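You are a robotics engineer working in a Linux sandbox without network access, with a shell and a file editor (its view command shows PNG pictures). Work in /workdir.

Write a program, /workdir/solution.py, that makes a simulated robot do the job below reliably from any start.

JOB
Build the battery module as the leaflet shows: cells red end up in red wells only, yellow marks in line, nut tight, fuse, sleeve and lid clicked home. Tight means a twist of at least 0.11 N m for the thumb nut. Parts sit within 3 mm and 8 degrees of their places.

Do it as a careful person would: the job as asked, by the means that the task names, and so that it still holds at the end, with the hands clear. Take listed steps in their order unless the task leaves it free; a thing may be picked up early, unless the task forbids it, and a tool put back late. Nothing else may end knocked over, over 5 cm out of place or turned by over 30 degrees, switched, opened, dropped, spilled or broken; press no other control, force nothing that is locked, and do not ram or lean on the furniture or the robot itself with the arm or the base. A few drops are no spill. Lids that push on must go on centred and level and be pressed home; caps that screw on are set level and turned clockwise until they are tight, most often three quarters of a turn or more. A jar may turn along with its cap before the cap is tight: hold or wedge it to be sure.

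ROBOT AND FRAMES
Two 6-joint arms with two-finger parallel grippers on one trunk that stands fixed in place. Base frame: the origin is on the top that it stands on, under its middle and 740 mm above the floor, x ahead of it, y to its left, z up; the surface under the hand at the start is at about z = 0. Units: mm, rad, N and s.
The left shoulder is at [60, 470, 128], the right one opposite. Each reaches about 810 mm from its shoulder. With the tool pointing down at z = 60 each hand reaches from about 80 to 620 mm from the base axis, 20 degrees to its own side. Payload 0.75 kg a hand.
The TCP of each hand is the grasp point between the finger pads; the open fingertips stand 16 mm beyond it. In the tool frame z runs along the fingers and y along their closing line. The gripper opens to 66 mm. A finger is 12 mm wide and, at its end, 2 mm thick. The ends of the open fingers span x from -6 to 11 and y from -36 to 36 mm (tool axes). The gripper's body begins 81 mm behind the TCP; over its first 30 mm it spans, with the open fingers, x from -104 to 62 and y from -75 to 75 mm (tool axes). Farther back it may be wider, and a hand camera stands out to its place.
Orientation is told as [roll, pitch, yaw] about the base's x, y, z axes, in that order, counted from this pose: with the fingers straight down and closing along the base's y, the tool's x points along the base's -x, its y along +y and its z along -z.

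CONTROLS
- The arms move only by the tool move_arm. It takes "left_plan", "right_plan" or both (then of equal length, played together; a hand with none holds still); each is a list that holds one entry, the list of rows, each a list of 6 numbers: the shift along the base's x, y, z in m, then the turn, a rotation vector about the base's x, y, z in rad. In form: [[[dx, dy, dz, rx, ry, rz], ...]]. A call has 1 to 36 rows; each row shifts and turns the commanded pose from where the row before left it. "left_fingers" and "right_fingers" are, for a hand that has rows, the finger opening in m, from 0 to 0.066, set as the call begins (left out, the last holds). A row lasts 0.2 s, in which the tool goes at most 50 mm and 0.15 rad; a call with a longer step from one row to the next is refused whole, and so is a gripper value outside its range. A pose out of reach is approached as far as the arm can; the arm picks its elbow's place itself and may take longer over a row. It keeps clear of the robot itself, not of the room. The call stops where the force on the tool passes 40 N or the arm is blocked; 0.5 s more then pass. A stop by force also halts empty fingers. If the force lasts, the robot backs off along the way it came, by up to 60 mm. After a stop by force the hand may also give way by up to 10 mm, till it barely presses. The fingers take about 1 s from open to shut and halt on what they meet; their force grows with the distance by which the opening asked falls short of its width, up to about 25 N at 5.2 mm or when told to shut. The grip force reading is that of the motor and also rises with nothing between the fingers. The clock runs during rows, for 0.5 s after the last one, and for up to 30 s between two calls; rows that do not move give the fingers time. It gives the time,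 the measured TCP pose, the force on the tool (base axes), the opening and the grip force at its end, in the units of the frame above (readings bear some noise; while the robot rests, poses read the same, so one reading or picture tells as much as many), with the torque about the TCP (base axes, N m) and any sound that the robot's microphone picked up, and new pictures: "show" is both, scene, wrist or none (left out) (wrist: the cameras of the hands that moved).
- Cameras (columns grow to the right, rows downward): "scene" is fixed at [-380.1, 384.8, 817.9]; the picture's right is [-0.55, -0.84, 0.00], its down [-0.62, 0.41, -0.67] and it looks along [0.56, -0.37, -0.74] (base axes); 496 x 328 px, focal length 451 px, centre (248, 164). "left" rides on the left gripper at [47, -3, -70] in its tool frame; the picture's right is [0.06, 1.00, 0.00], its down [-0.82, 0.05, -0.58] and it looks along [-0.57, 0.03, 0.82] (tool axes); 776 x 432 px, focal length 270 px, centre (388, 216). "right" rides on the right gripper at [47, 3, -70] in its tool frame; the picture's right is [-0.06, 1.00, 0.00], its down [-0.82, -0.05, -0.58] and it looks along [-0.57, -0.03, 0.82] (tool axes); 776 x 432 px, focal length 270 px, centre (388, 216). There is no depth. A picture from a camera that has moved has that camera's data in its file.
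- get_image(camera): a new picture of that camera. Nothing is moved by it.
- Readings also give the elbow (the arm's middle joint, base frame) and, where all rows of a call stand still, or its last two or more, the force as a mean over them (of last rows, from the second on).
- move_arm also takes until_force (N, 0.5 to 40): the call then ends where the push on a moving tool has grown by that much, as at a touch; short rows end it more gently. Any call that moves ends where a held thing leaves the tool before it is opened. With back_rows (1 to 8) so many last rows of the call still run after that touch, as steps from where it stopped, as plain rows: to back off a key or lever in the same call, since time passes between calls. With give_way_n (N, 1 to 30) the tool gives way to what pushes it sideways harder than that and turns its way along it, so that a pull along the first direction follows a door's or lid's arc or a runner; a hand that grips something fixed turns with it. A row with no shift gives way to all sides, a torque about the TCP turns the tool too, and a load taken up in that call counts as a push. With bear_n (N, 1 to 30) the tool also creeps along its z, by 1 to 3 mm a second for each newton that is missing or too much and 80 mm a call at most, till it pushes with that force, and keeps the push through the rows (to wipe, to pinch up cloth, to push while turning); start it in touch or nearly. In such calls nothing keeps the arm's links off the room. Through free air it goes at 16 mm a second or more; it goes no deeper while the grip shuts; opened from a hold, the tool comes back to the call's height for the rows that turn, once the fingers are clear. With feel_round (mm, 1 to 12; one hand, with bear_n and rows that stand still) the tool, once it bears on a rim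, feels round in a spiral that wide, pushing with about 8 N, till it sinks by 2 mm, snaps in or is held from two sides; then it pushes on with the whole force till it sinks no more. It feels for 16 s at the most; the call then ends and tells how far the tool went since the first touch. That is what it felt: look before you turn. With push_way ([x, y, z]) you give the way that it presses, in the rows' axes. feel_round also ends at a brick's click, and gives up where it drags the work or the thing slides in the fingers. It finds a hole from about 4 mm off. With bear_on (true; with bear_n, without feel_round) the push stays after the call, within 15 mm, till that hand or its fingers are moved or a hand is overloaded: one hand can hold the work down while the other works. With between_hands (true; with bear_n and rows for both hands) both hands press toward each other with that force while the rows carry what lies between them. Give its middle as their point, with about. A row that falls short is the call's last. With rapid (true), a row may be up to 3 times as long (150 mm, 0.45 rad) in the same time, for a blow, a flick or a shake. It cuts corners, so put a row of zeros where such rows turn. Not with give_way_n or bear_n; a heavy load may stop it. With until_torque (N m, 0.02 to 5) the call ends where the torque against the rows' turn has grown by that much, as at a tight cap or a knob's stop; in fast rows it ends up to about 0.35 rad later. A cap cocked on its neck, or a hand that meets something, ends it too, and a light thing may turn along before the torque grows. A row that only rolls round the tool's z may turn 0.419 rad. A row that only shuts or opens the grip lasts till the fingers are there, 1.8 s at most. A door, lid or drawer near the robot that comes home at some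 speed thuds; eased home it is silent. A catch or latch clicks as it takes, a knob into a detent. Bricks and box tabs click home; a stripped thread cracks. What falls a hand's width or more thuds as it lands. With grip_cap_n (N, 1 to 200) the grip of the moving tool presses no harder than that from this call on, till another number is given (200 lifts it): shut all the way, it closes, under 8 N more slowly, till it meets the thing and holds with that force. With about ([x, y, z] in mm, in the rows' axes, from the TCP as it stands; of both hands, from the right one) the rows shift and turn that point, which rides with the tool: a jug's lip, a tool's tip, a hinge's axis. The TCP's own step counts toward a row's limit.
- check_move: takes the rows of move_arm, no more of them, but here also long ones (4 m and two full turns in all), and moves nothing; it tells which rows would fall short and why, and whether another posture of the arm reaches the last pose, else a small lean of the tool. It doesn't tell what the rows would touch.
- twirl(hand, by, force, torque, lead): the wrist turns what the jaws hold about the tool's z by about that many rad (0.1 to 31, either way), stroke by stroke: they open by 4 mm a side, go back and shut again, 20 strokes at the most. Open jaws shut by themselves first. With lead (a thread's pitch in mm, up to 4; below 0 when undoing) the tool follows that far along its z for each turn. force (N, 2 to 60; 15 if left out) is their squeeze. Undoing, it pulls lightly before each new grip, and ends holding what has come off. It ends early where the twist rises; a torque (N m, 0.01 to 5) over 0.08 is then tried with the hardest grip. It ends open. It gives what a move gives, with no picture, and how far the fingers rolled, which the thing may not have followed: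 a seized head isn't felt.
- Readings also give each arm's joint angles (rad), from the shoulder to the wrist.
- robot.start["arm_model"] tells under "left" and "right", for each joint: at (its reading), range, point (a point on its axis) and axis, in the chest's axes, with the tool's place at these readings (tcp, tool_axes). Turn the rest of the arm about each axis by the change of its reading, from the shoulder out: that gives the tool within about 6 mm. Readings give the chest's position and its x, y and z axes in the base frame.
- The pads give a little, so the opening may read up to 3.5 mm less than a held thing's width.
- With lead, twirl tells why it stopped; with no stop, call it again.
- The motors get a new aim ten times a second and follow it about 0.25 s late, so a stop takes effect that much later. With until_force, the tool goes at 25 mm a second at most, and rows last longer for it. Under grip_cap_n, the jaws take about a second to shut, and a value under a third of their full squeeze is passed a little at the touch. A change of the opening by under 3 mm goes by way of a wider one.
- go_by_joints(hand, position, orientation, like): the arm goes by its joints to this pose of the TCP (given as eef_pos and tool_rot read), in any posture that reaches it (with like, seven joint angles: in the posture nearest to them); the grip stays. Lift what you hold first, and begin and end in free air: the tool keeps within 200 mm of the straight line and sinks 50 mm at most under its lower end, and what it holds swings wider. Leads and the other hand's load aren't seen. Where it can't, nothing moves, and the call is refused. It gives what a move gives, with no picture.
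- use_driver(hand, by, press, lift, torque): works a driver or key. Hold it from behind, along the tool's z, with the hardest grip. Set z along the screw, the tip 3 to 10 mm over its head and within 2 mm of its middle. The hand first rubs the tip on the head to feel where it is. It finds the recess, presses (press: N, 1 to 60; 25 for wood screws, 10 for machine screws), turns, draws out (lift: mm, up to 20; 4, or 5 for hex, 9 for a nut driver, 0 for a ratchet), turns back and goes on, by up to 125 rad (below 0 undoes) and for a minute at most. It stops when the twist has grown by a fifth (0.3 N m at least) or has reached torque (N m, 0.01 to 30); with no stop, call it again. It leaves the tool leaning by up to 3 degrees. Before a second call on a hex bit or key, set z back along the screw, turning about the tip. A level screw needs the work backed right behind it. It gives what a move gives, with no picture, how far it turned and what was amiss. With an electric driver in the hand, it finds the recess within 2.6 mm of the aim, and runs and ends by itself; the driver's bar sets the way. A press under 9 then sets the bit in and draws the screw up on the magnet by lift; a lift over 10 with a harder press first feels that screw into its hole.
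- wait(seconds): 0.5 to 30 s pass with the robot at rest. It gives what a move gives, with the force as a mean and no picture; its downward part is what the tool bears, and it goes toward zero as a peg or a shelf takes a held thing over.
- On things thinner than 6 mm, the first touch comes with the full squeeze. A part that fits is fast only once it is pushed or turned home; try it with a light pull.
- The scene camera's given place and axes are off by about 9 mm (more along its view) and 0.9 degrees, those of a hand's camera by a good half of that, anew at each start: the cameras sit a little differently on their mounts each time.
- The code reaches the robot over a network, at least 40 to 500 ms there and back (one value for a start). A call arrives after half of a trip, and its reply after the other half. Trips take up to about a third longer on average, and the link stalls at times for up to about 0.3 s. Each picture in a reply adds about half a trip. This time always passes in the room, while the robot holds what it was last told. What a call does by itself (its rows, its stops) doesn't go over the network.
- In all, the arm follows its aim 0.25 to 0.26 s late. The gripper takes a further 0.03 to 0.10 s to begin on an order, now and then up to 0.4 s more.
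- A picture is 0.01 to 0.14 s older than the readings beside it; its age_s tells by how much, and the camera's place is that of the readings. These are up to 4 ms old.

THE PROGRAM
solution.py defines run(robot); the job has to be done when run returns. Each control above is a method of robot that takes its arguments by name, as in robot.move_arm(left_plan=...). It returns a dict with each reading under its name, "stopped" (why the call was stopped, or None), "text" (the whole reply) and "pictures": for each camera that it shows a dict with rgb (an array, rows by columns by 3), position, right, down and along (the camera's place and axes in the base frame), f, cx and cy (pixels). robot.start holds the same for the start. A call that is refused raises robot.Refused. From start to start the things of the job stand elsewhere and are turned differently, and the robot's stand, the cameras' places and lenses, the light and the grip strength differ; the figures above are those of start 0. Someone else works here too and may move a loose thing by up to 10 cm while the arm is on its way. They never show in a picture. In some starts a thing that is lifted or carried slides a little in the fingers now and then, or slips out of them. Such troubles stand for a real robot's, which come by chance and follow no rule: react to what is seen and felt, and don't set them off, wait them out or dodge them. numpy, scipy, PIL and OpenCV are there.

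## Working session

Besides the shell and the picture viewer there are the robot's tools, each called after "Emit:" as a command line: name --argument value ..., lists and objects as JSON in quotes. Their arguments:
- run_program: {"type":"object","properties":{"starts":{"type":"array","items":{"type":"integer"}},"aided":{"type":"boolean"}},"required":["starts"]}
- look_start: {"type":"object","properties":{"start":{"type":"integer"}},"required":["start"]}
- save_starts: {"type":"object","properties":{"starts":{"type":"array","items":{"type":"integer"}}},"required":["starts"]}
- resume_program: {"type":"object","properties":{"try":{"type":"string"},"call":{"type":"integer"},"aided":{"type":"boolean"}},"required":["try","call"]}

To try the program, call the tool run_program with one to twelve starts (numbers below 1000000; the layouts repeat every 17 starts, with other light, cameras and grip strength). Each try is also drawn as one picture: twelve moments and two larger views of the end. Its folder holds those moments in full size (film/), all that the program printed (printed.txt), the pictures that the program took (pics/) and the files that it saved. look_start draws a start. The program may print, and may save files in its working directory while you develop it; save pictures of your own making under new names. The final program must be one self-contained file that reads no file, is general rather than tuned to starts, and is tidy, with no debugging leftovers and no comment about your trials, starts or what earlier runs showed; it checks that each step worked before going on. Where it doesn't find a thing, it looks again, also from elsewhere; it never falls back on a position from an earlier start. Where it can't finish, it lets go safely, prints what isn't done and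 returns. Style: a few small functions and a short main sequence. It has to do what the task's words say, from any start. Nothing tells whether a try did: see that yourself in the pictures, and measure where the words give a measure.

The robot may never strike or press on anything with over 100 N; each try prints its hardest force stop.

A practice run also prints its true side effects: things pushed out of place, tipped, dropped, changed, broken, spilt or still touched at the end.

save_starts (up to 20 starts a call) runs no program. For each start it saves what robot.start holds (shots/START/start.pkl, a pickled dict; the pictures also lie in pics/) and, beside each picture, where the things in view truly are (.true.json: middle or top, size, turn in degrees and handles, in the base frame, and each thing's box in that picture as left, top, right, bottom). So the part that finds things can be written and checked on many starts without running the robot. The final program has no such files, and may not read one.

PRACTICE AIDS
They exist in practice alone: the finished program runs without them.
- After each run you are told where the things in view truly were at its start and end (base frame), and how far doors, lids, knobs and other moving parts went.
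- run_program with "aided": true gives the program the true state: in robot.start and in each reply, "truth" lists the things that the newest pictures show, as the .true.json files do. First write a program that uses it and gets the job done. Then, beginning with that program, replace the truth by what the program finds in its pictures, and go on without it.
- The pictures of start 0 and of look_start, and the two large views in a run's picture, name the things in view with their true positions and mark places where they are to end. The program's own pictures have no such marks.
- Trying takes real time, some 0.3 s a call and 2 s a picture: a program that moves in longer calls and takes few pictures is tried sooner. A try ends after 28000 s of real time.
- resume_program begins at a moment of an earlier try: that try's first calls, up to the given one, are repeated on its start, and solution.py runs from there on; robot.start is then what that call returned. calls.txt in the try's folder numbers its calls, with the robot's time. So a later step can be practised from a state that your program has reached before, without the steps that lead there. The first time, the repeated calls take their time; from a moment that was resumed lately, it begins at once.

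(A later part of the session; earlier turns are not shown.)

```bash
    sight_load(bench, arm, arm.look())


def let_go(arm):
    """Takes the push off the held part, opens the fingers and draws them up."""
    for _ in range(20):
        if arm.upthrust > 5:
            arm.push(max(2, arm.upthrust / 3.5) * UP)
    arm.load.pose, arm.load = arm.tool @ arm.held, None
    arm.grip(arm.opening + 7.5)
    arm.steer(25 * UP, pace=8)
    arm.push(25 * UP, 15, opening=66)


def put_down(bench, arm, rest):
    travel(bench, arm, shift(z=35) @ rest @ inv(arm.held))
    sight_load(bench, arm, arm.look())
    arm.follow(arm.line(arm.tool, shift(z=12) @ rest @ inv(arm.held), 6))
    glide(arm, (rest @ inv(arm.held))[:3, 3] - 8 * UP, 2.5, 0.5)
    let_go(arm)


def free_hands(bench):
    """Puts down what the hands still hold after a trouble, and forgets what they have lost."""
    for arm in bench.arms:
        if arm.load:
            arm.grip(0)
        if arm.load and arm.opening < 1.2:
            bench.loose.remove(arm.load)
            arm.load = None
        if arm.load:
            room = bench.room(arm.load)
            cost = effort(bench, room, arm, arm.opening + 7.5)
            poses = [rest @ turn for lying in (False, True) for rest in rests(bench, room, arm.load, lying)
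                     for turn in arm.load.kind.turns if not lying or len(arm.load.kind.postures) > 1]
            put_down(bench, arm, min(poses, key=lambda pose: cost(pose @ inv(arm.held)) + 5 * (abs(pose[2, 2]) < 0.5)))
E
cat > src/90_building.py <<'E'


# ---------------------------------------------------------------- building

IN_VIEW = np.array([1.5, 1.5, 1, 6, 6, 8])
IN_MODULE = np.array([1, 1, 0.15, 2, 2, 20])
LET_GO = np.array([1.5, 1.5, 3, 20, 20, 60])
# offsets to try at a mouth: along x and y, and a turn
SEARCH = [(0, 0, 0)] * 2 + [(radius * np.cos(2.4 * k), radius * np.sin(2.4 * k), 0.025 * radius * np.sin(1.7 * k))
                            for k, radius in enumerate(np.linspace(0.5, 1.5, 10))]
NUT_TORQUE = 0.16


def sight_module(bench, view, host):
    """Moves the built parts to where this view shows the jig, and then finds the host on it."""
    jig = bench.built[0]
    before, jig.pose = jig.pose, bench.jig
    sight(bench, view, jig, IN_VIEW)
    for part in bench.built[1:]:
        part.pose = jig.pose @ inv(before) @ part.pose
    sight(bench, view, host, IN_MODULE)


def watch(bench, arm):
    """Brings the arm's camera to where it sees the whole module from the side, with the sleeve's label."""
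    cost, toward = effort(bench, bench.room(), arm, 66), heading((bench.jig - arm.shoulder)[:, 3])
    poses = [shift(*bench.jig[:2, 3]) @ turn_z(toward + aside * arm.side) @ shift(-distance, 0, 190) @ pointing(0, lean)
             for aside in (0.2, 0.4, 0, 0.6, -0.3) for distance in (215, 190) for lean in (0.95, 0.8)]
    travel(bench, arm, min(poses, key=lambda pose: cost(pose) + 5 * -pose[2, 2] + 3 * (pose[0, 2] < 0.1)), opening=66)


def take_aim(bench, arm, step, place, depth_error):
    """Looks at the held part and its place; gives the tool's point at which the part's lower end is there.

    A camera is least sure along its line of sight, so an error in height that a touch has shown is put right along it.
    """
    host, view = bench.host(step), (bench.other(arm) if step.kind is SLEEVE else arm).look()
    sight_load(bench, arm, view)
    sight_module(bench, view, host)
    lower_end = 70 * UP * (place[2, 2] < 0) if step.kind is CELL else 16 * UP * (place[2, 2] < 0)
    seen = carry(arm.load.pose, lower_end)
    ray = seen - view.eye
    return arm.tool[:3, 3] + carry(host.pose @ place, lower_end) - seen + depth_error * ray / min(ray[2], -50)


def insert(bench, arm, step, place, stop):
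    """Brings the held part into its place, down to stop mm above its seat; gives the tool's point at the seat."""
    host, level, depth_error, clicks = bench.host(step), step.entry, 0.0, arm.clicks
    wide = step.kind is SLEEVE
    travel(bench, arm, shift(z=level + 26 + 10 * wide) @ host.pose @ place @ inv(arm.held))
    if wide:
        watch(bench, bench.other(arm))
    take_aim(bench, arm, step, place, 0)
    for x, y, turn in SEARCH:
        offset = np.array([x, y, 0]) * (2 if wide else 1)
        arm.follow(arm.line(arm.tool, shift(z=level + 15) @ host.pose @ place @ turn_z(turn) @ inv(arm.held), 5))
        glide(arm, take_aim(bench, arm, step, place, depth_error) + offset + (level + 5) * UP, 4)
        seat = take_aim(bench, arm, step, place, depth_error) + offset
        glide(arm, seat + (level - 4) * UP, 2.5)
        if arm.tool[2, 3] - seat[2] < level - 2:
            glide(arm, seat + stop * UP, *((7, 0.5) if wide else (5, 0)), TOUCH + 4)
        level = arm.tool[2, 3] - seat[2]
        say('   level', round(level, 1), 'offset', offset, 'miss', arm.tool[:2, 3] - seat[:2], 'error', round(depth_error, 1))
        if level < max(stop, 0) + 3.5 or arm.clicks > clicks:
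            return seat
        if abs(level - step.entry) < 4.5 and not wide:
            depth_error, level = depth_error + level - step.entry, step.entry
    raise Trouble(f'the {step.kind.name} does not go in')


def tighten(arm):
    for _ in range(3):
        arm.read(arm.robot.twirl(hand=arm.hand, by=12, force=15, torque=NUT_TORQUE, lead=1))
        say(arm.reply['text'][:500], '...', arm.reply['text'][-400:])
        arm.look()
        say([t for t in LOG[-1]['truth'] or [] if t['name'] in ('thumb nut', 'control board')])
    arm.anchor()


def sits(bench, view, step, part):
    """Whether the view shows the part at its place."""
    sight_module(bench, view, bench.built[1])
    part.pose = seat = bench.host(step).pose @ step.place
    share = sight(bench, view, part, LET_GO)
    miss = np.abs(between(seat, part.pose))
    if share > 0.35 and (miss < [3, 3, 5, 0.08, 0.08, 0.13]).all():
        part.pose = nudge(seat, between(seat, part.pose) * [1, 1, 0, 0, 0, 1])
        return True
    return False


def build_in(bench, plan):
    arm, part, step, clicks = plan.arm, plan.part, plan.step, plan.arm.clicks
    place = inv(bench.host(step).pose) @ plan.goal
    hand = carry(plan.goal @ inv(arm.held), hand_points(plan.grip.width + 6))
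    drop = bench.room(part).overlap(hand, HAND_MARGINS) if step.kind is CELL else 0
    seat = insert(bench, arm, step, place, drop if drop > 0 else 10 if step.kind is NUT else -4)
    if step.clicks and arm.clicks == clicks:
        glide(arm, arm.tool[:3, 3] - 9 * UP, 4, 0.75, 26)
        if arm.clicks == clicks:
            raise Trouble(f'the {step.kind.name} does not click')
    if step.kind is NUT:
        glide(arm, seat, 2)
        tighten(arm)
    let_go(arm)
    there = sits(bench, (bench.other(arm) if step.kind is SLEEVE else arm).look(), step, part)
    bench.loose.remove(part)
    if not there:
        raise Trouble(f'the {step.kind.name} is not at its place')
    bench.built.append(part)


def carry_out(bench, plan):
    """Does what the plan says; if that fails, its tool poses are shunned from then on."""
    poses = [plan.part.pose @ plan.grip.pose, plan.goal @ plan.grip.pose]
    bench.failed += poses
    take_hold(bench, plan)
    lift(bench, plan.arm)
    if plan.step:
        build_in(bench, plan)
    else:
        put_down(bench, plan.arm, plan.goal)
    del bench.failed[-2:]


def do_step(bench, step):
    count, last = len(bench.built), None
    for attempt in range(9):
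        try:
            free_hands(bench)
            if sum(part.kind is step.kind for part in bench.loose) < bench.wanted(step.kind):
                look_again(bench, step.kind, attempt)
            carry_out(bench, choose(bench, step))
        except Trouble as trouble:
            last = trouble
        if len(bench.built) > count:
            return
    raise last or Trouble(f'the {step.kind.name} cannot be brought to its place')


def run(robot):
    bench = Bench(robot)
    try:
        survey(bench, find_bearings(bench))
        for step in STEPS:
            do_step(bench, step)
    except Trouble as trouble:
        left = [step.kind.name for step in STEPS[max(len(bench.built) - 2, 0):]]
        print(f'Not built in: {", ".join(left)} ({trouble}).')
    for arm in bench.arms:
        with contextlib.suppress(Trouble):
            free_hands(bench)
            park(bench, arm)
E
cat > dev/debug.py <<'E'

# ======== debug hooks
import pickle, time, traceback, sys
np.set_printoptions(suppress=True, precision=1, linewidth=170)
LOG = []; TAG = ['cal']; TRUTH = {}; STATES = []; BENCH = []
NAMES = {'battery cell': CELL, 'link plate': PLATE, 'contact pillar': PILLAR, 'control board': BOARD, 'thumb nut': NUT, 'pink fuse': FUSE, 'module sleeve': SLEEVE, 'module lid': LID}
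def look_logged(self):
    reply = self.listen(self.robot.get_image(camera=self.hand))
    p = reply['pictures'][self.hand]
    self.q = inverse(inv(self.shoulder) @ camera_pose(p) @ inv(self.given_mount))
    view = View(self, p); view.number = len(LOG)
    if reply.get('heard'): say('  look heard', reply['heard'])
    LOG.append(dict(f=p['f'], mount=self.given_mount, tag=TAG[0], hand=self.hand, q=self.q, opening=self.opening, errors=self.errors.copy(), png=cv2.imencode('.png', p['rgb'])[1], truth=reply.get('truth'), fits=[], call=CALLS[0],
                    parts=[(p.kind.name, p.pose) for p in BENCH[0].built + BENCH[0].loose]))
    return view
Arm.look = look_logged
NOTES = open('notes.txt', 'w', buffering=1)
def say(*a): print(*a, file=NOTES)
_fit = seek_shape; _read = Arm.read; CALLS = [0]
def short(T): return np.r_[T[:3, 3], np.degrees(Rotation.from_matrix(T[:3, :3]).as_euler('xyz'))]
def caller(skip=('send', 'push', 'follow', 'read_logged', 'steer', 'fit_logged', 'sight', 'sight_load')):
    f = sys._getframe(1)
    while f.f_code.co_name in skip: f = f.f_back
    return f.f_code.co_name
def read_logged(self, reply):
    _read(self, reply); h = self.hand
    if not hasattr(self, 'stand'): return
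    extra = {k: v for k, v in reply.items() if not k.startswith(('left_', 'right_', 'chest', 'left joints', 'right joints')) and k not in ('clock', 'text', 'pictures', 'truth', 'arm_model', 'stops so far') and v}
    say(f"  {CALLS[0]} {h[0]} {caller():10}", short(self.tool @ pointing(0)), 'F', np.array(reply[h + '_wrist_force']), 'w', self.opening, extra or '')
def fit_logged(views, shape, guess, *a, **k):
    f = _fit(views, shape, guess, *a, **k); name = next((k[:-6] for k, v in globals().items() if v is shape), 'other')
    if shape is not LANDMARK:
        LOG[views[0].number]['fits'].append((name, guess, f.pose, f.share))
        say(f"    v{views[0].number} fit {name} {f.share:.2f} n{f.count}", short(f.pose), 'd', between(guess, f.pose) / MILLI)
    return f
Arm.read = read_logged; seek_shape = fit_logged
class Enough(Exception): pass
class Counted:
    def __init__(self, robot): self._r = robot
    def __getattr__(self, k):
        v = getattr(self._r, k)
        if k in ('start', 'Refused'): return v
        def call(**kw):
            CALLS[0] += 1
            if CALLS[0] > BUDGET[0]: raise Enough()
            return v(**kw)
        return call
BUDGET = [1100]
def trouble_init(self, text): Exception.__init__(self, text); say('TROUBLE', CALLS[0], str(text)[:110])
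Trouble.__init__ = trouble_init
_survey, _choose, _do_step, _run, _bench = survey, choose, do_step, run, Bench.__init__
def bench_init(self, robot): BENCH.append(self); _bench(self, robot)
Bench.__init__ = bench_init
def survey(bench, views, lost=None):
    t = time.time(); _survey(bench, views, lost)
    say('SURVEY', f'v{views[0].number}..{len(LOG) - 1}', round(time.time() - t), 's', ' '.join(f"{p.kind.name.split()[-1][:3]}({p.middle[0]:.0f},{p.middle[1]:.0f},{p.middle[2]:.0f}" + (f"/{np.degrees(np.arccos(np.clip(p.pose[2, 2], -1, 1))):.0f}" if p.pose[2, 2] < .99 else '') + ')' for p in bench.loose))
def choose(bench, step):
    STATES.append(dict(call=CALLS[0], step=len(bench.built) - 2, jig=bench.jig, failed=list(bench.failed), fixed=cv2.imencode('.png', np.uint16(bench.fixed))[1], bare=cv2.imencode('.png', bench.bare)[1], loose=[(p.kind.name, p.pose) for p in bench.loose], built=[(p.kind.name, p.pose) for p in bench.built]))
    t = time.time(); p = _choose(bench, step)
    say('PLAN', CALLS[0], f'{p.cost:.1f} {time.time() - t:.0f}s', p.arm.hand, p.part.kind.name, 'build' if p.step else 'RELAY', *(short(X @ p.grip.pose @ pointing(0)).round() for X in (p.part.pose, p.goal)))
    return p
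def do_step(bench, step):
    TAG[0] = str(len(bench.built) - 2); say('== step', TAG[0], step.kind.name, CALLS[0]); BUDGET[0] = min(CALLS[0] + STEP_BUDGET, TOTAL_BUDGET); _do_step(bench, step)
    say('truth', [(t['centre'], t['yaw'], t['tilt'], t['foot_top_z']) for t in LOG[-1]['truth'] or [] if NAMES.get(t['name']) is step.kind and norm(np.array(t['centre'][:2]) - bench.built[-1].pose[:2, 3]) < 14])
STEP_BUDGET, TOTAL_BUDGET = 220, 1100
def run(robot):
    try: _run(Counted(robot))
    except Enough: print('call budget spent in step', TAG[0])
    except Exception: traceback.print_exc(file=sys.stdout)
    pickle.dump(dict(views=LOG, states=STATES, errors={a.hand: a.errors for a in BENCH[0].arms}), open('log.pkl', 'wb'))
E
dev/build.sh dev/debug.py
cd dev; cat > p1.py <<'E'
"""offline planner test on true layouts"""
from off import *
from list import things
K={'battery cell': CELL, 'link plate': PLATE, 'contact pillar': PILLAR, 'control board': BOARD, 'thumb nut': NUT, 'pink fuse': FUSE, 'module sleeve': SLEEVE, 'module lid': LID}
def tpose(t):
    k=K[t['name']]; X=shift(*t['centre'][:2],t['foot_top_z'][0])@turn_z(np.radians(t['yaw']+90))
    if 60<t['tilt']<120: return X@shift(z=k.radius)@turn_y(np.pi/2)@shift(z=-k.middle)
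    if k is BOARD and t['tilt']: return X@shift(z=30*np.sin(np.radians(t['tilt'])))@turn_y(np.radians(t['tilt']))
    return X@overturned(70) if t['tilt']>170 else X
def true_bench(T):
    b=Bench.__new__(Bench); b.arms=[fake_arm(h,[]) for h in ('left','right')]; b.failed=[]; b.fixed=own_body(); low=own_body()
    c=[t for t in T if t['name']=='module foot'][0]['centre']; b.jig=shift(c[0]+4,c[1]); b.built=[Part(JIG,b.jig),Part(FOOT,b.jig)]
    b.loose=[Part(K[t['name']],tpose(t)) for t in T if t['name'] in K]
    for t in T:
        if t['name'] not in K and t['name']!='module foot':
            S=placed([Block('black',0,t['foot_top_z'][1],oblong(*t['size'][:2]))],shift(*t['centre'][:2])@turn_z(np.radians(t['yaw'])))
            stamp(low,S)
            if t['foot_top_z'][1]>100: stamp(b.fixed,S)
    b.bare=np.uint8((low<1)&(MAP_SPOTS[...,0]>-90)&(MAP_SPOTS[...,0]<480)); return b
def play(b,name):
    out=[]; t0=time.time()
    for step in STEPS[len(b.built)-2:]:
        s=step.kind.name.split()[-1][:2]+':'
        for k in range(4):
            try: p=choose(b,step)
            except Trouble: s+='NONE'; b.built.append(Part(step.kind,b.host(step).pose@step.place)); break
            lean=lambda X:round(np.degrees(np.arcsin(-(X@p.grip.pose)[2,0])))
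            s+=f"{p.arm.hand[0]}{p.cost:.0f}"+(f"({lean(p.part.pose)}>{lean(p.goal)})" if max(abs(lean(p.goal)),abs(lean(p.part.pose)))>20 else '')+('' if p.step else ('' if p.part.kind is step.kind else p.part.kind.name)+'=>'); p.part.pose=p.goal
            if p.step: b.loose.remove(p.part); b.built.append(p.part); break
        out.append(s)
    print(name,b.jig[:2,3].round(),f'{time.time()-t0:.0f}s',' '.join(out).replace('ce:',''))
if __name__=='__main__':
  for s in sys.argv[1:]:
    if s.isdigit(): b=true_bench(things(int(s))); print('missing',[k.name for k in K.values() if sum(p.kind is k for p in b.loose)<b.wanted(k)],end=' ')
    else:
        L,V,foot,T=surveyed(s); b=true_bench(T); b.arms=[L['arms'][h] for h in ('left','right')]; b.jig=foot; b.built=[Part(JIG,foot),Part(FOOT,foot)]; t=time.time(); survey(b,V)
        sl=[p for p in b.loose if p.kind is SLEEVE][0]; print(len(b.loose),round(time.time()-t),'s label',round((np.degrees(heading(sl.pose[:,0]))-[t for t in T if t['name']=='module sleeve'][0]['yaw']-90+180)%360-180),end=' ')
    play(b,s)
E
./par.sh p1.py 018_start{1,2,5,9,14,16}
```

```text
1526 solution.py
14 22 s label 0 018_start1 [290.  51.] 21s l0 l1 l1 l8(60>-30)=>l0 l7 l7 l7 pl:l2 pi:r1 pi:l1 bo:r2 nu:r4=>l0 fu:r8(-45>45)=>r1 sl:r4(30>30) li:NONE
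15 23 s label -1 018_start2 [291.  50.] 17s l0 l0 l0 l2 l7 l7 l7 pl:l1 pi:r8(-45>45)=>l1 pi:l22(30>-60) bo:r3 nu:l5(-30>-30)=>l0 fu:r1 sl:r4(31>30) li:r3
15 12 s label 2 018_start5 [ 242. -149.] 13s r0 r1 r1 r3 r8 r9 r12(30>30) pl:r2 pi:r2 pi:r7(-30>-30)=>r1 bo:r6 nu:r2 fu:r3 sl:r0 li:r1
15 23 s label 2 018_start9 [188. -49.] 11s r0 l1 l0 l1 l7 l8 l9 pl:r1 pi:r0 pi:r3 bo:r1 nu:r1 fu:r1 sl:r1 li:r0
15 24 s label 2 018_start14 [286. -51.] 13s r0 r4 l1 l3 l8 l9 l9 pl:r1 pi:r0 pi:r3 bo:r2 nu:l4=>r0 fu:r8(30>30) sl:r1 li:r0
15 20 s label -2 018_start16 [284.  54.] 29s l0 l0 l0 l1 l7 l7 l7 pl:r0sleeve=>NONE pi:l2 pi:r12(-43>45)=>l2 bo:r3 nu:r4=>l0 fu:r1 sl:r5(30>30) li:r3
```

```bash
cd /workdir && wc -l src/*.py dev/debug.py && cat src/10_geometry.py src/20_solids.py src/25_shapes.py
```

```text
  122 src/10_geometry.py
  122 src/20_solids.py
   46 src/25_shapes.py
  179 src/30_vision.py
  145 src/40_arm.py
   61 src/45_ways.py
   97 src/50_parts.py
   40 src/55_bench.py
  148 src/60_finding.py
  116 src/70_plan.py
  133 src/80_handling.py
   94 src/85_survey.py
  153 src/90_building.py
   70 dev/debug.py
 1526 total
"""Builds the battery module with two soft arms that are guided by their hand cameras.

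Poses are 4 x 4 matrices in the base frame, in mm. A part's own frame stands on its
lowest point, turned as the part is to sit in the module.
"""
import collections
import contextlib
import copy
import functools
import itertools

import cv2
import numpy as np
from numpy.linalg import inv, norm
from scipy.optimize import least_squares
from scipy.spatial.distance import cdist
from scipy.spatial.transform import Rotation
from scipy.stats import qmc

UP = np.array([0.0, 0.0, 1.0])


class Trouble(Exception):
    """A step did not go as meant."""


# ---------------------------------------------------------------- poses

def shift(x=0.0, y=0.0, z=0.0):
    return np.array([[1, 0, 0, x], [0, 1, 0, y], [0, 0, 1, z], [0, 0, 0, 1.0]])


def turn_x(angle):
    c, s = np.cos(angle), np.sin(angle)
    return np.array([[1, 0, 0, 0], [0, c, -s, 0], [0, s, c, 0], [0, 0, 0, 1]])


def turn_y(angle):
    c, s = np.cos(angle), np.sin(angle)
    return np.array([[c, 0, s, 0], [0, 1, 0, 0], [-s, 0, c, 0], [0, 0, 0, 1]])


def turn_z(angle):
    c, s = np.cos(angle), np.sin(angle)
    return np.array([[c, -s, 0, 0], [s, c, 0, 0], [0, 0, 1, 0], [0, 0, 0, 1]])


def pointing(yaw, lean=0.0):
    """A tool whose camera faces the way of yaw and whose fingers lean that way from straight down."""
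    return turn_z(yaw) @ turn_y(np.pi - lean)


def carry(pose, points):
    return np.asarray(points, float) @ pose[:3, :3].T + pose[:3, 3]


def nudge(pose, step):
    """The pose after a shift and a turn (rotation vector) in its own axes."""
    change = shift(*step[:3])
    change[:3, :3] = cv2.Rodrigues(np.array(step[3:], float))[0]
    return pose @ change


def between(pose, other):
    """The nudge that leads from one pose to the other."""
    change = inv(pose) @ other
    return np.r_[change[:3, 3], Rotation.from_matrix(change[:3, :3]).as_rotvec()]


def scatter(frame, reach, count=1500):
    """Moves that fill a range evenly; its reach is in mm and mrad of the frame's axes."""
    steps = np.zeros((count, 6))
    steps[:, np.nonzero(reach)[0]] = 2 * qmc.Halton(np.count_nonzero(reach), scramble=False).random(count) - 1
    steps *= reach * MILLI
    moves = np.tile(np.eye(4), (count, 1, 1))
    moves[:, :3, 3], moves[:, :3, :3] = steps[:, :3], Rotation.from_rotvec(steps[:, 3:]).as_matrix()
    return frame @ moves @ inv(frame)


def heading(vector):
    return np.arctan2(vector[1], vector[0])


def around(count):
    return np.arange(count) * 2 * np.pi / count


# ---------------------------------------------------------------- kinematics

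UPPER_ARM, FOREARM, HAND, CRANK = 305.9, 300.0, 199.75, 0.1959
JOINT_LOW = np.array([-2.9, -1.5, 0.52, -2.6, 0.25, -2.92])
JOINT_HIGH = np.array([2.9, 1.15, 2.75, 2.6, 2.12, 2.92])
FRICTION_BAND = np.array([4.4, 11.2, 5.9, 2.0, 1.5, 4.0]) / 1000
MILLI = np.array([1, 1, 1, 1e-3, 1e-3, 1e-3])


def forward(q):
    """The tool's pose from the shoulder."""
    upper, fore = q[1] + CRANK, q[1] + q[2]
    wrist = shift(UPPER_ARM * np.sin(upper) + FOREARM * np.sin(fore), 0,
                  UPPER_ARM * np.cos(upper) + FOREARM * np.cos(fore))
    return turn_z(q[0]) @ wrist @ turn_y(fore) @ turn_z(q[3]) @ turn_y(q[4]) @ turn_z(q[5]) @ shift(z=HAND)


def inverse(pose, least_bend=0.0):
    """The joint angles for a tool pose from the shoulder; a stretched arm where it is too far."""
    wrist = pose[:3, 3] - HAND * pose[:3, 2]
    bend = np.arccos(np.clip((wrist @ wrist - UPPER_ARM ** 2 - FOREARM ** 2) / (2 * UPPER_ARM * FOREARM), -1, 1))
    bend = max(bend, least_bend)
    upper = (np.arctan2(np.hypot(*wrist[:2]), wrist[2])
             - np.arctan2(FOREARM * np.sin(bend), UPPER_ARM + FOREARM * np.cos(bend)))
    hand = (turn_z(heading(wrist)) @ turn_y(upper + bend)).T @ pose
    return np.array([heading(wrist), upper - CRANK, bend + CRANK, heading(hand[:, 2]),
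                     np.arccos(np.clip(hand[2, 2], -1, 1)), np.arctan2(hand[2, 1], -hand[2, 0])])


def sag(q):
    """How far the arm's weight bends the joints from their aim."""
    upper, fore = np.sin(q[1] + CRANK), np.sin(q[1] + q[2])
    out = (turn_y(q[1] + q[2]) @ turn_z(q[3]) @ turn_y(q[4]))[0, 2]
    return np.array([0, 26.5 * upper + 2.3 * fore + 7.6 * out, 13.4 * fore - 6.2 * out, 0, 4.5 * out, 0]) / 1000


# ---------------------------------------------------------------- solids

# each paint in the shade and in full light; the table's also stands for any background
PAINTS = dict(table=((55, 70, 78), (130, 162, 188)), red=((60, 8, 7), (175, 55, 52)),
              white=((70, 74, 72), (225, 230, 226)), black=((11, 12, 14), (46, 51, 54)),
              steel=((75, 79, 78), (175, 180, 178)), grey=((58, 66, 70), (140, 148, 148)),
              blue=((19, 32, 57), (46, 88, 160)), yellow=((96, 86, 20), (215, 192, 45)),
              teal=((16, 53, 43), (52, 156, 120)), green=((22, 62, 34), (47, 126, 68)),
              brass=((48, 50, 27), (150, 126, 62)), pink=((72, 44, 61), (185, 116, 152)),
              slate=((9, 11, 16), (54, 62, 75)), bar=((60, 69, 86), (90, 101, 125)),
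              dark=((1, 1, 1), (16, 16, 12)), finger=((14, 16, 18), (55, 58, 58)))
PAINT = {name: number for number, name in enumerate(PAINTS)}
FAR = 1e9


def strokes(starts, ends):
    """Points along straight edges, with the edges' directions."""
    points, ways = [], []
    for start, end in zip(np.array(starts, float), np.array(ends, float)):
        length = norm(end - start)
        count = int(np.clip(length / 2, 0, 16))
        points.append(np.linspace(start, end, count + 2)[1:-1])
        ways.append(np.tile((end - start) / length, (count, 1)))
    return np.vstack(points), np.vstack(ways)


class Solid:
    """A simple shape whose side, top and bottom each have one paint."""

    def __init__(self, paints, at):
        names = paints.split()
        self.paints = np.array([PAINT[name] for name in (names + names[-1:] * 2)[:3]])
        self.pose = shift(*at)


class Rod(Solid):
    def __init__(self, paints, low, high, radius, at=(0, 0), bore=0.0):
        super().__init__(paints, at)
        self.low, self.high, self.radius, self.bore = low, high, radius, bore

    def hit(self, eye, rays):
        """How far each ray runs to this solid, and the paint that it meets."""
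        square, along = (rays[:, :2] ** 2).sum(1) + 1e-12, rays[:, :2] @ eye[:2]

        def crossings(radius):
            root = np.sqrt(np.maximum(along ** 2 - square * (eye[:2] @ eye[:2] - radius ** 2), 0))
            return (-along - root) / square, (-along + root) / square

        ends = (np.array([[self.low], [self.high]]) - eye[2]) / (rays[:, 2] + 1e-12)
        first, last = crossings(self.radius)
        enter, leave = np.maximum(ends.min(0), first), np.minimum(ends.max(0), last)
        if self.bore:
            first, last = crossings(self.bore)
            enter = np.where((enter > first) & (enter < last), last, enter)
        face = np.where(enter == ends.min(0), 1 + (rays[:, 2] > 0), 0)
        return np.where((enter < leave) & (enter > 0), enter, FAR), self.paints[face]

    def edges(self, eye):
        angles = heading(eye) + np.array([1, -1]) * np.arccos(min(1, self.radius / (norm(eye[:2]) + 1e-9)))
        flanks = self.radius * np.c_[np.cos(angles), np.sin(angles), [0, 0]]
        points, ways = strokes(flanks + self.low * UP, flanks + self.high * UP)
        for radius, height in itertools.product(filter(None, (self.radius, self.bore)), (self.low, self.high)):
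            angles = around(60 if radius > 25 else 24 if radius > 4.8 else 12)
            points = np.vstack([points, np.c_[radius * np.cos(angles), radius * np.sin(angles), height + 0 * angles]])
            ways = np.vstack([ways, np.c_[-np.sin(angles), np.cos(angles), 0 * angles]])
        return points, ways


class Block(Solid):
    def __init__(self, paints, low, high, outline, at=(0, 0), top_outline=None):
        super().__init__(paints, at)
        bottom = np.insert(np.array(outline, float), 2, low, axis=1)
        top = np.insert(np.array(top_outline or outline, float), 2, high, axis=1)
        sides = np.cross(np.roll(bottom, -1, 0) - bottom, top - bottom)
        self.normals = np.vstack([sides, UP, -UP])
        self.levels = np.r_[(sides * bottom).sum(1), high, -low]
        self.faces = np.r_[[0] * len(sides), 1, 2]
        self.lines = strokes([*top, *bottom, *bottom], [*np.roll(top, -1, 0), *np.roll(bottom, -1, 0), *top])

    def hit(self, eye, rays):
        slopes = self.normals @ rays.T
        runs = (self.levels - self.normals @ eye)[:, None] / (slopes + 1e-12)
        entries = np.where(slopes < 0, runs, -FAR)
        enter, leave = entries.max(0), np.where(slopes >= 0, runs, FAR).min(0)
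        return np.where((enter < leave) & (enter > 0), enter, FAR), self.paints[self.faces[entries.argmax(0)]]

    def edges(self, _):
        return self.lines


def oblong(length, width):
    return [(x * length / 2, y * width / 2) for x, y in ((-1, -1), (1, -1), (1, 1), (-1, 1))]


def placed(solids, pose):
    moved = [copy.copy(solid) for solid in solids]
    for solid in moved:
        solid.pose = pose @ solid.pose
    return moved


def cast(solids, eye, rays):
    """How far each ray runs to the nearest solid, and the paint that it meets there."""
    depth, paint = np.full(len(rays), FAR), np.zeros(len(rays), int)
    for solid in solids:
        axes = solid.pose[:3, :3]
        run, met = solid.hit((eye - solid.pose[:3, 3]) @ axes, rays @ axes)
        depth, paint = np.minimum(depth, run), np.where(run < depth, met, paint)
    return depth, paint


def edges_of(solids, eye):
    """Points on the solids' edges and outlines as seen from the eye, with their directions."""
    points, ways = [], []
    for solid in solids:
        axes = solid.pose[:3, :3]
        own_points, own_ways = solid.edges((eye - solid.pose[:3, 3]) @ axes)
        points.append(carry(solid.pose, own_points))
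        ways.append(own_ways @ axes.T)
    return np.vstack(points), np.vstack(ways)


# ---------------------------------------------------------------- shapes of the things

def label_strip(paint, low, high):
    return [Block(paint, low, high, [(-43.2 * np.cos(angle), -43.2 * np.sin(angle)) for angle in half])
            for half in (np.linspace(-0.72, 0, 4), np.linspace(0, 0.72, 4))]


def fingers(opening):
    finger = Block('finger', -60, 12.8, [(-27, 7.6), (26.5, 7.6), (23.4, 37.3), (-27, 37.3)], (0, opening / 2),
                   [(-0.5, 0), (9.6, 0), (9.4, 1.8), (-0.5, 1.8)])
    return [finger] + placed([finger], np.diag([1.0, -1, 1, 1]))


WELLS = [(0.0, 0.0, 'red')] + [(24.7 * np.cos(angle), 24.7 * np.sin(angle), paint)
                               for paint, first in (('red', np.pi / 6), ('white', np.pi / 2))
                               for angle in first + around(3)]
PINS = [(-22, 0), (22, 0)]
SOCKET = -27
BOARD_OUTLINE = [(27.5, 26), (10, 37), (-10, 37), (-27.5, 26), (-27.5, -26), (-10, -37), (10, -37), (27.5, -26)]
CHIPS = [(-19, 14, 8, 6), (-8, 24, 6, 8), (8, 24, 10, 10), (19, 14, 8, 6), (-19, -14, 4, 8), (19, -14, 4, 8)]

JIG_SHAPE = [Block('grey steel', 0, 8, oblong(120, 130)), Block('blue', 8, 17.8, oblong(8.1, 23.8), (48, 0)),
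             *[Block('blue', 8, 17.8, oblong(23.8, 8.1), (0, y)) for y in (-48, 48)],
             *[Block('blue', 8, 17.8, oblong(10.1, 8.2), (-49, y)) for y in (-9.7, 9.7)]]
FOOT_SHAPE = [Rod('black', 8, 26, 43), Rod('black', 26, 32.5, 39), Block('yellow', 8, 24, oblong(8.2, 10.2), (-47, 0)),
              *[Rod(paint, 29, 53, 12.5, (x, y), bore=10.95) for x, y, paint in WELLS]]
CELL_SHAPE = [Rod('teal', 0.8, 68.7, 10.68), Rod('red teal', 60.4, 68.8, 10.7), Rod('teal red', 68, 69.9, 9.7),
              Rod('steel', 69, 70, 4.2), Rod('teal steel', 0, 2, 8.9)]
PLATE_SHAPE = [Rod('white', 10, 14, 38.3), Rod('white', 14, 30, 7), Rod('steel', 30, 50, 2.8),
               Block('yellow', 14, 14.2, oblong(6.8, 11.8), (-33.4, 0)),
               *[Rod('brass', 14, 41, 2.3, pin) for pin in PINS],
               *[Block('grey', 14, 14.2, oblong(32, 10), (0, y)) for y in (-20, 20)]]
PILLAR_SHAPE = [Rod('brass', 0, 16, 5.95), Rod('dark', -0.01, 16.01, 2.7)]
BOARD_SHAPE = [Block('black', 0, 6.4, BOARD_OUTLINE), Block('green', 6.4, 8, BOARD_OUTLINE),
               *[Block('black', 8, 8.5, oblong(length, width), (x, y)) for x, y, length, width in CHIPS],
               *[Rod('dark', 7, 8.01, 3.05, hole) for hole in PINS + [(0, 0)]],
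               *[Block('white', 8, 15, oblong(2.5, 17.6), (x, SOCKET)) for x in (-8.55, 8.55)],
               *[Block('white', 8, 15, oblong(19.6, 2.5), (0, SOCKET + y)) for y in (-7.55, 7.55)]]
NUT_SHAPE = [Rod('brass', 0, 8.5, 6.9), Rod('black', 8.5, 20, 12.35), Rod('dark', -0.01, 20.01, 3.1)]
FUSE_SHAPE = [Block('pink', 0, 24, oblong(13.7, 11.75)), Block('white', 23, 24.05, oblong(11.4, 9.35))]
SLEEVE_SHAPE = [Rod('black', 0, 135, 43, bore=40), Rod('dark', 0, 0.1, 40),
                *label_strip('white', 54, 94.5), *label_strip('blue', 94.5, 105)]
LID_SHAPE = [Rod('slate', 0, 7, 38.4), Rod('slate', 7, 9, 43), Rod('slate', 9, 15, 41.1),
             Block('slate bar', 14, 15.05, oblong(8, 67))]
```

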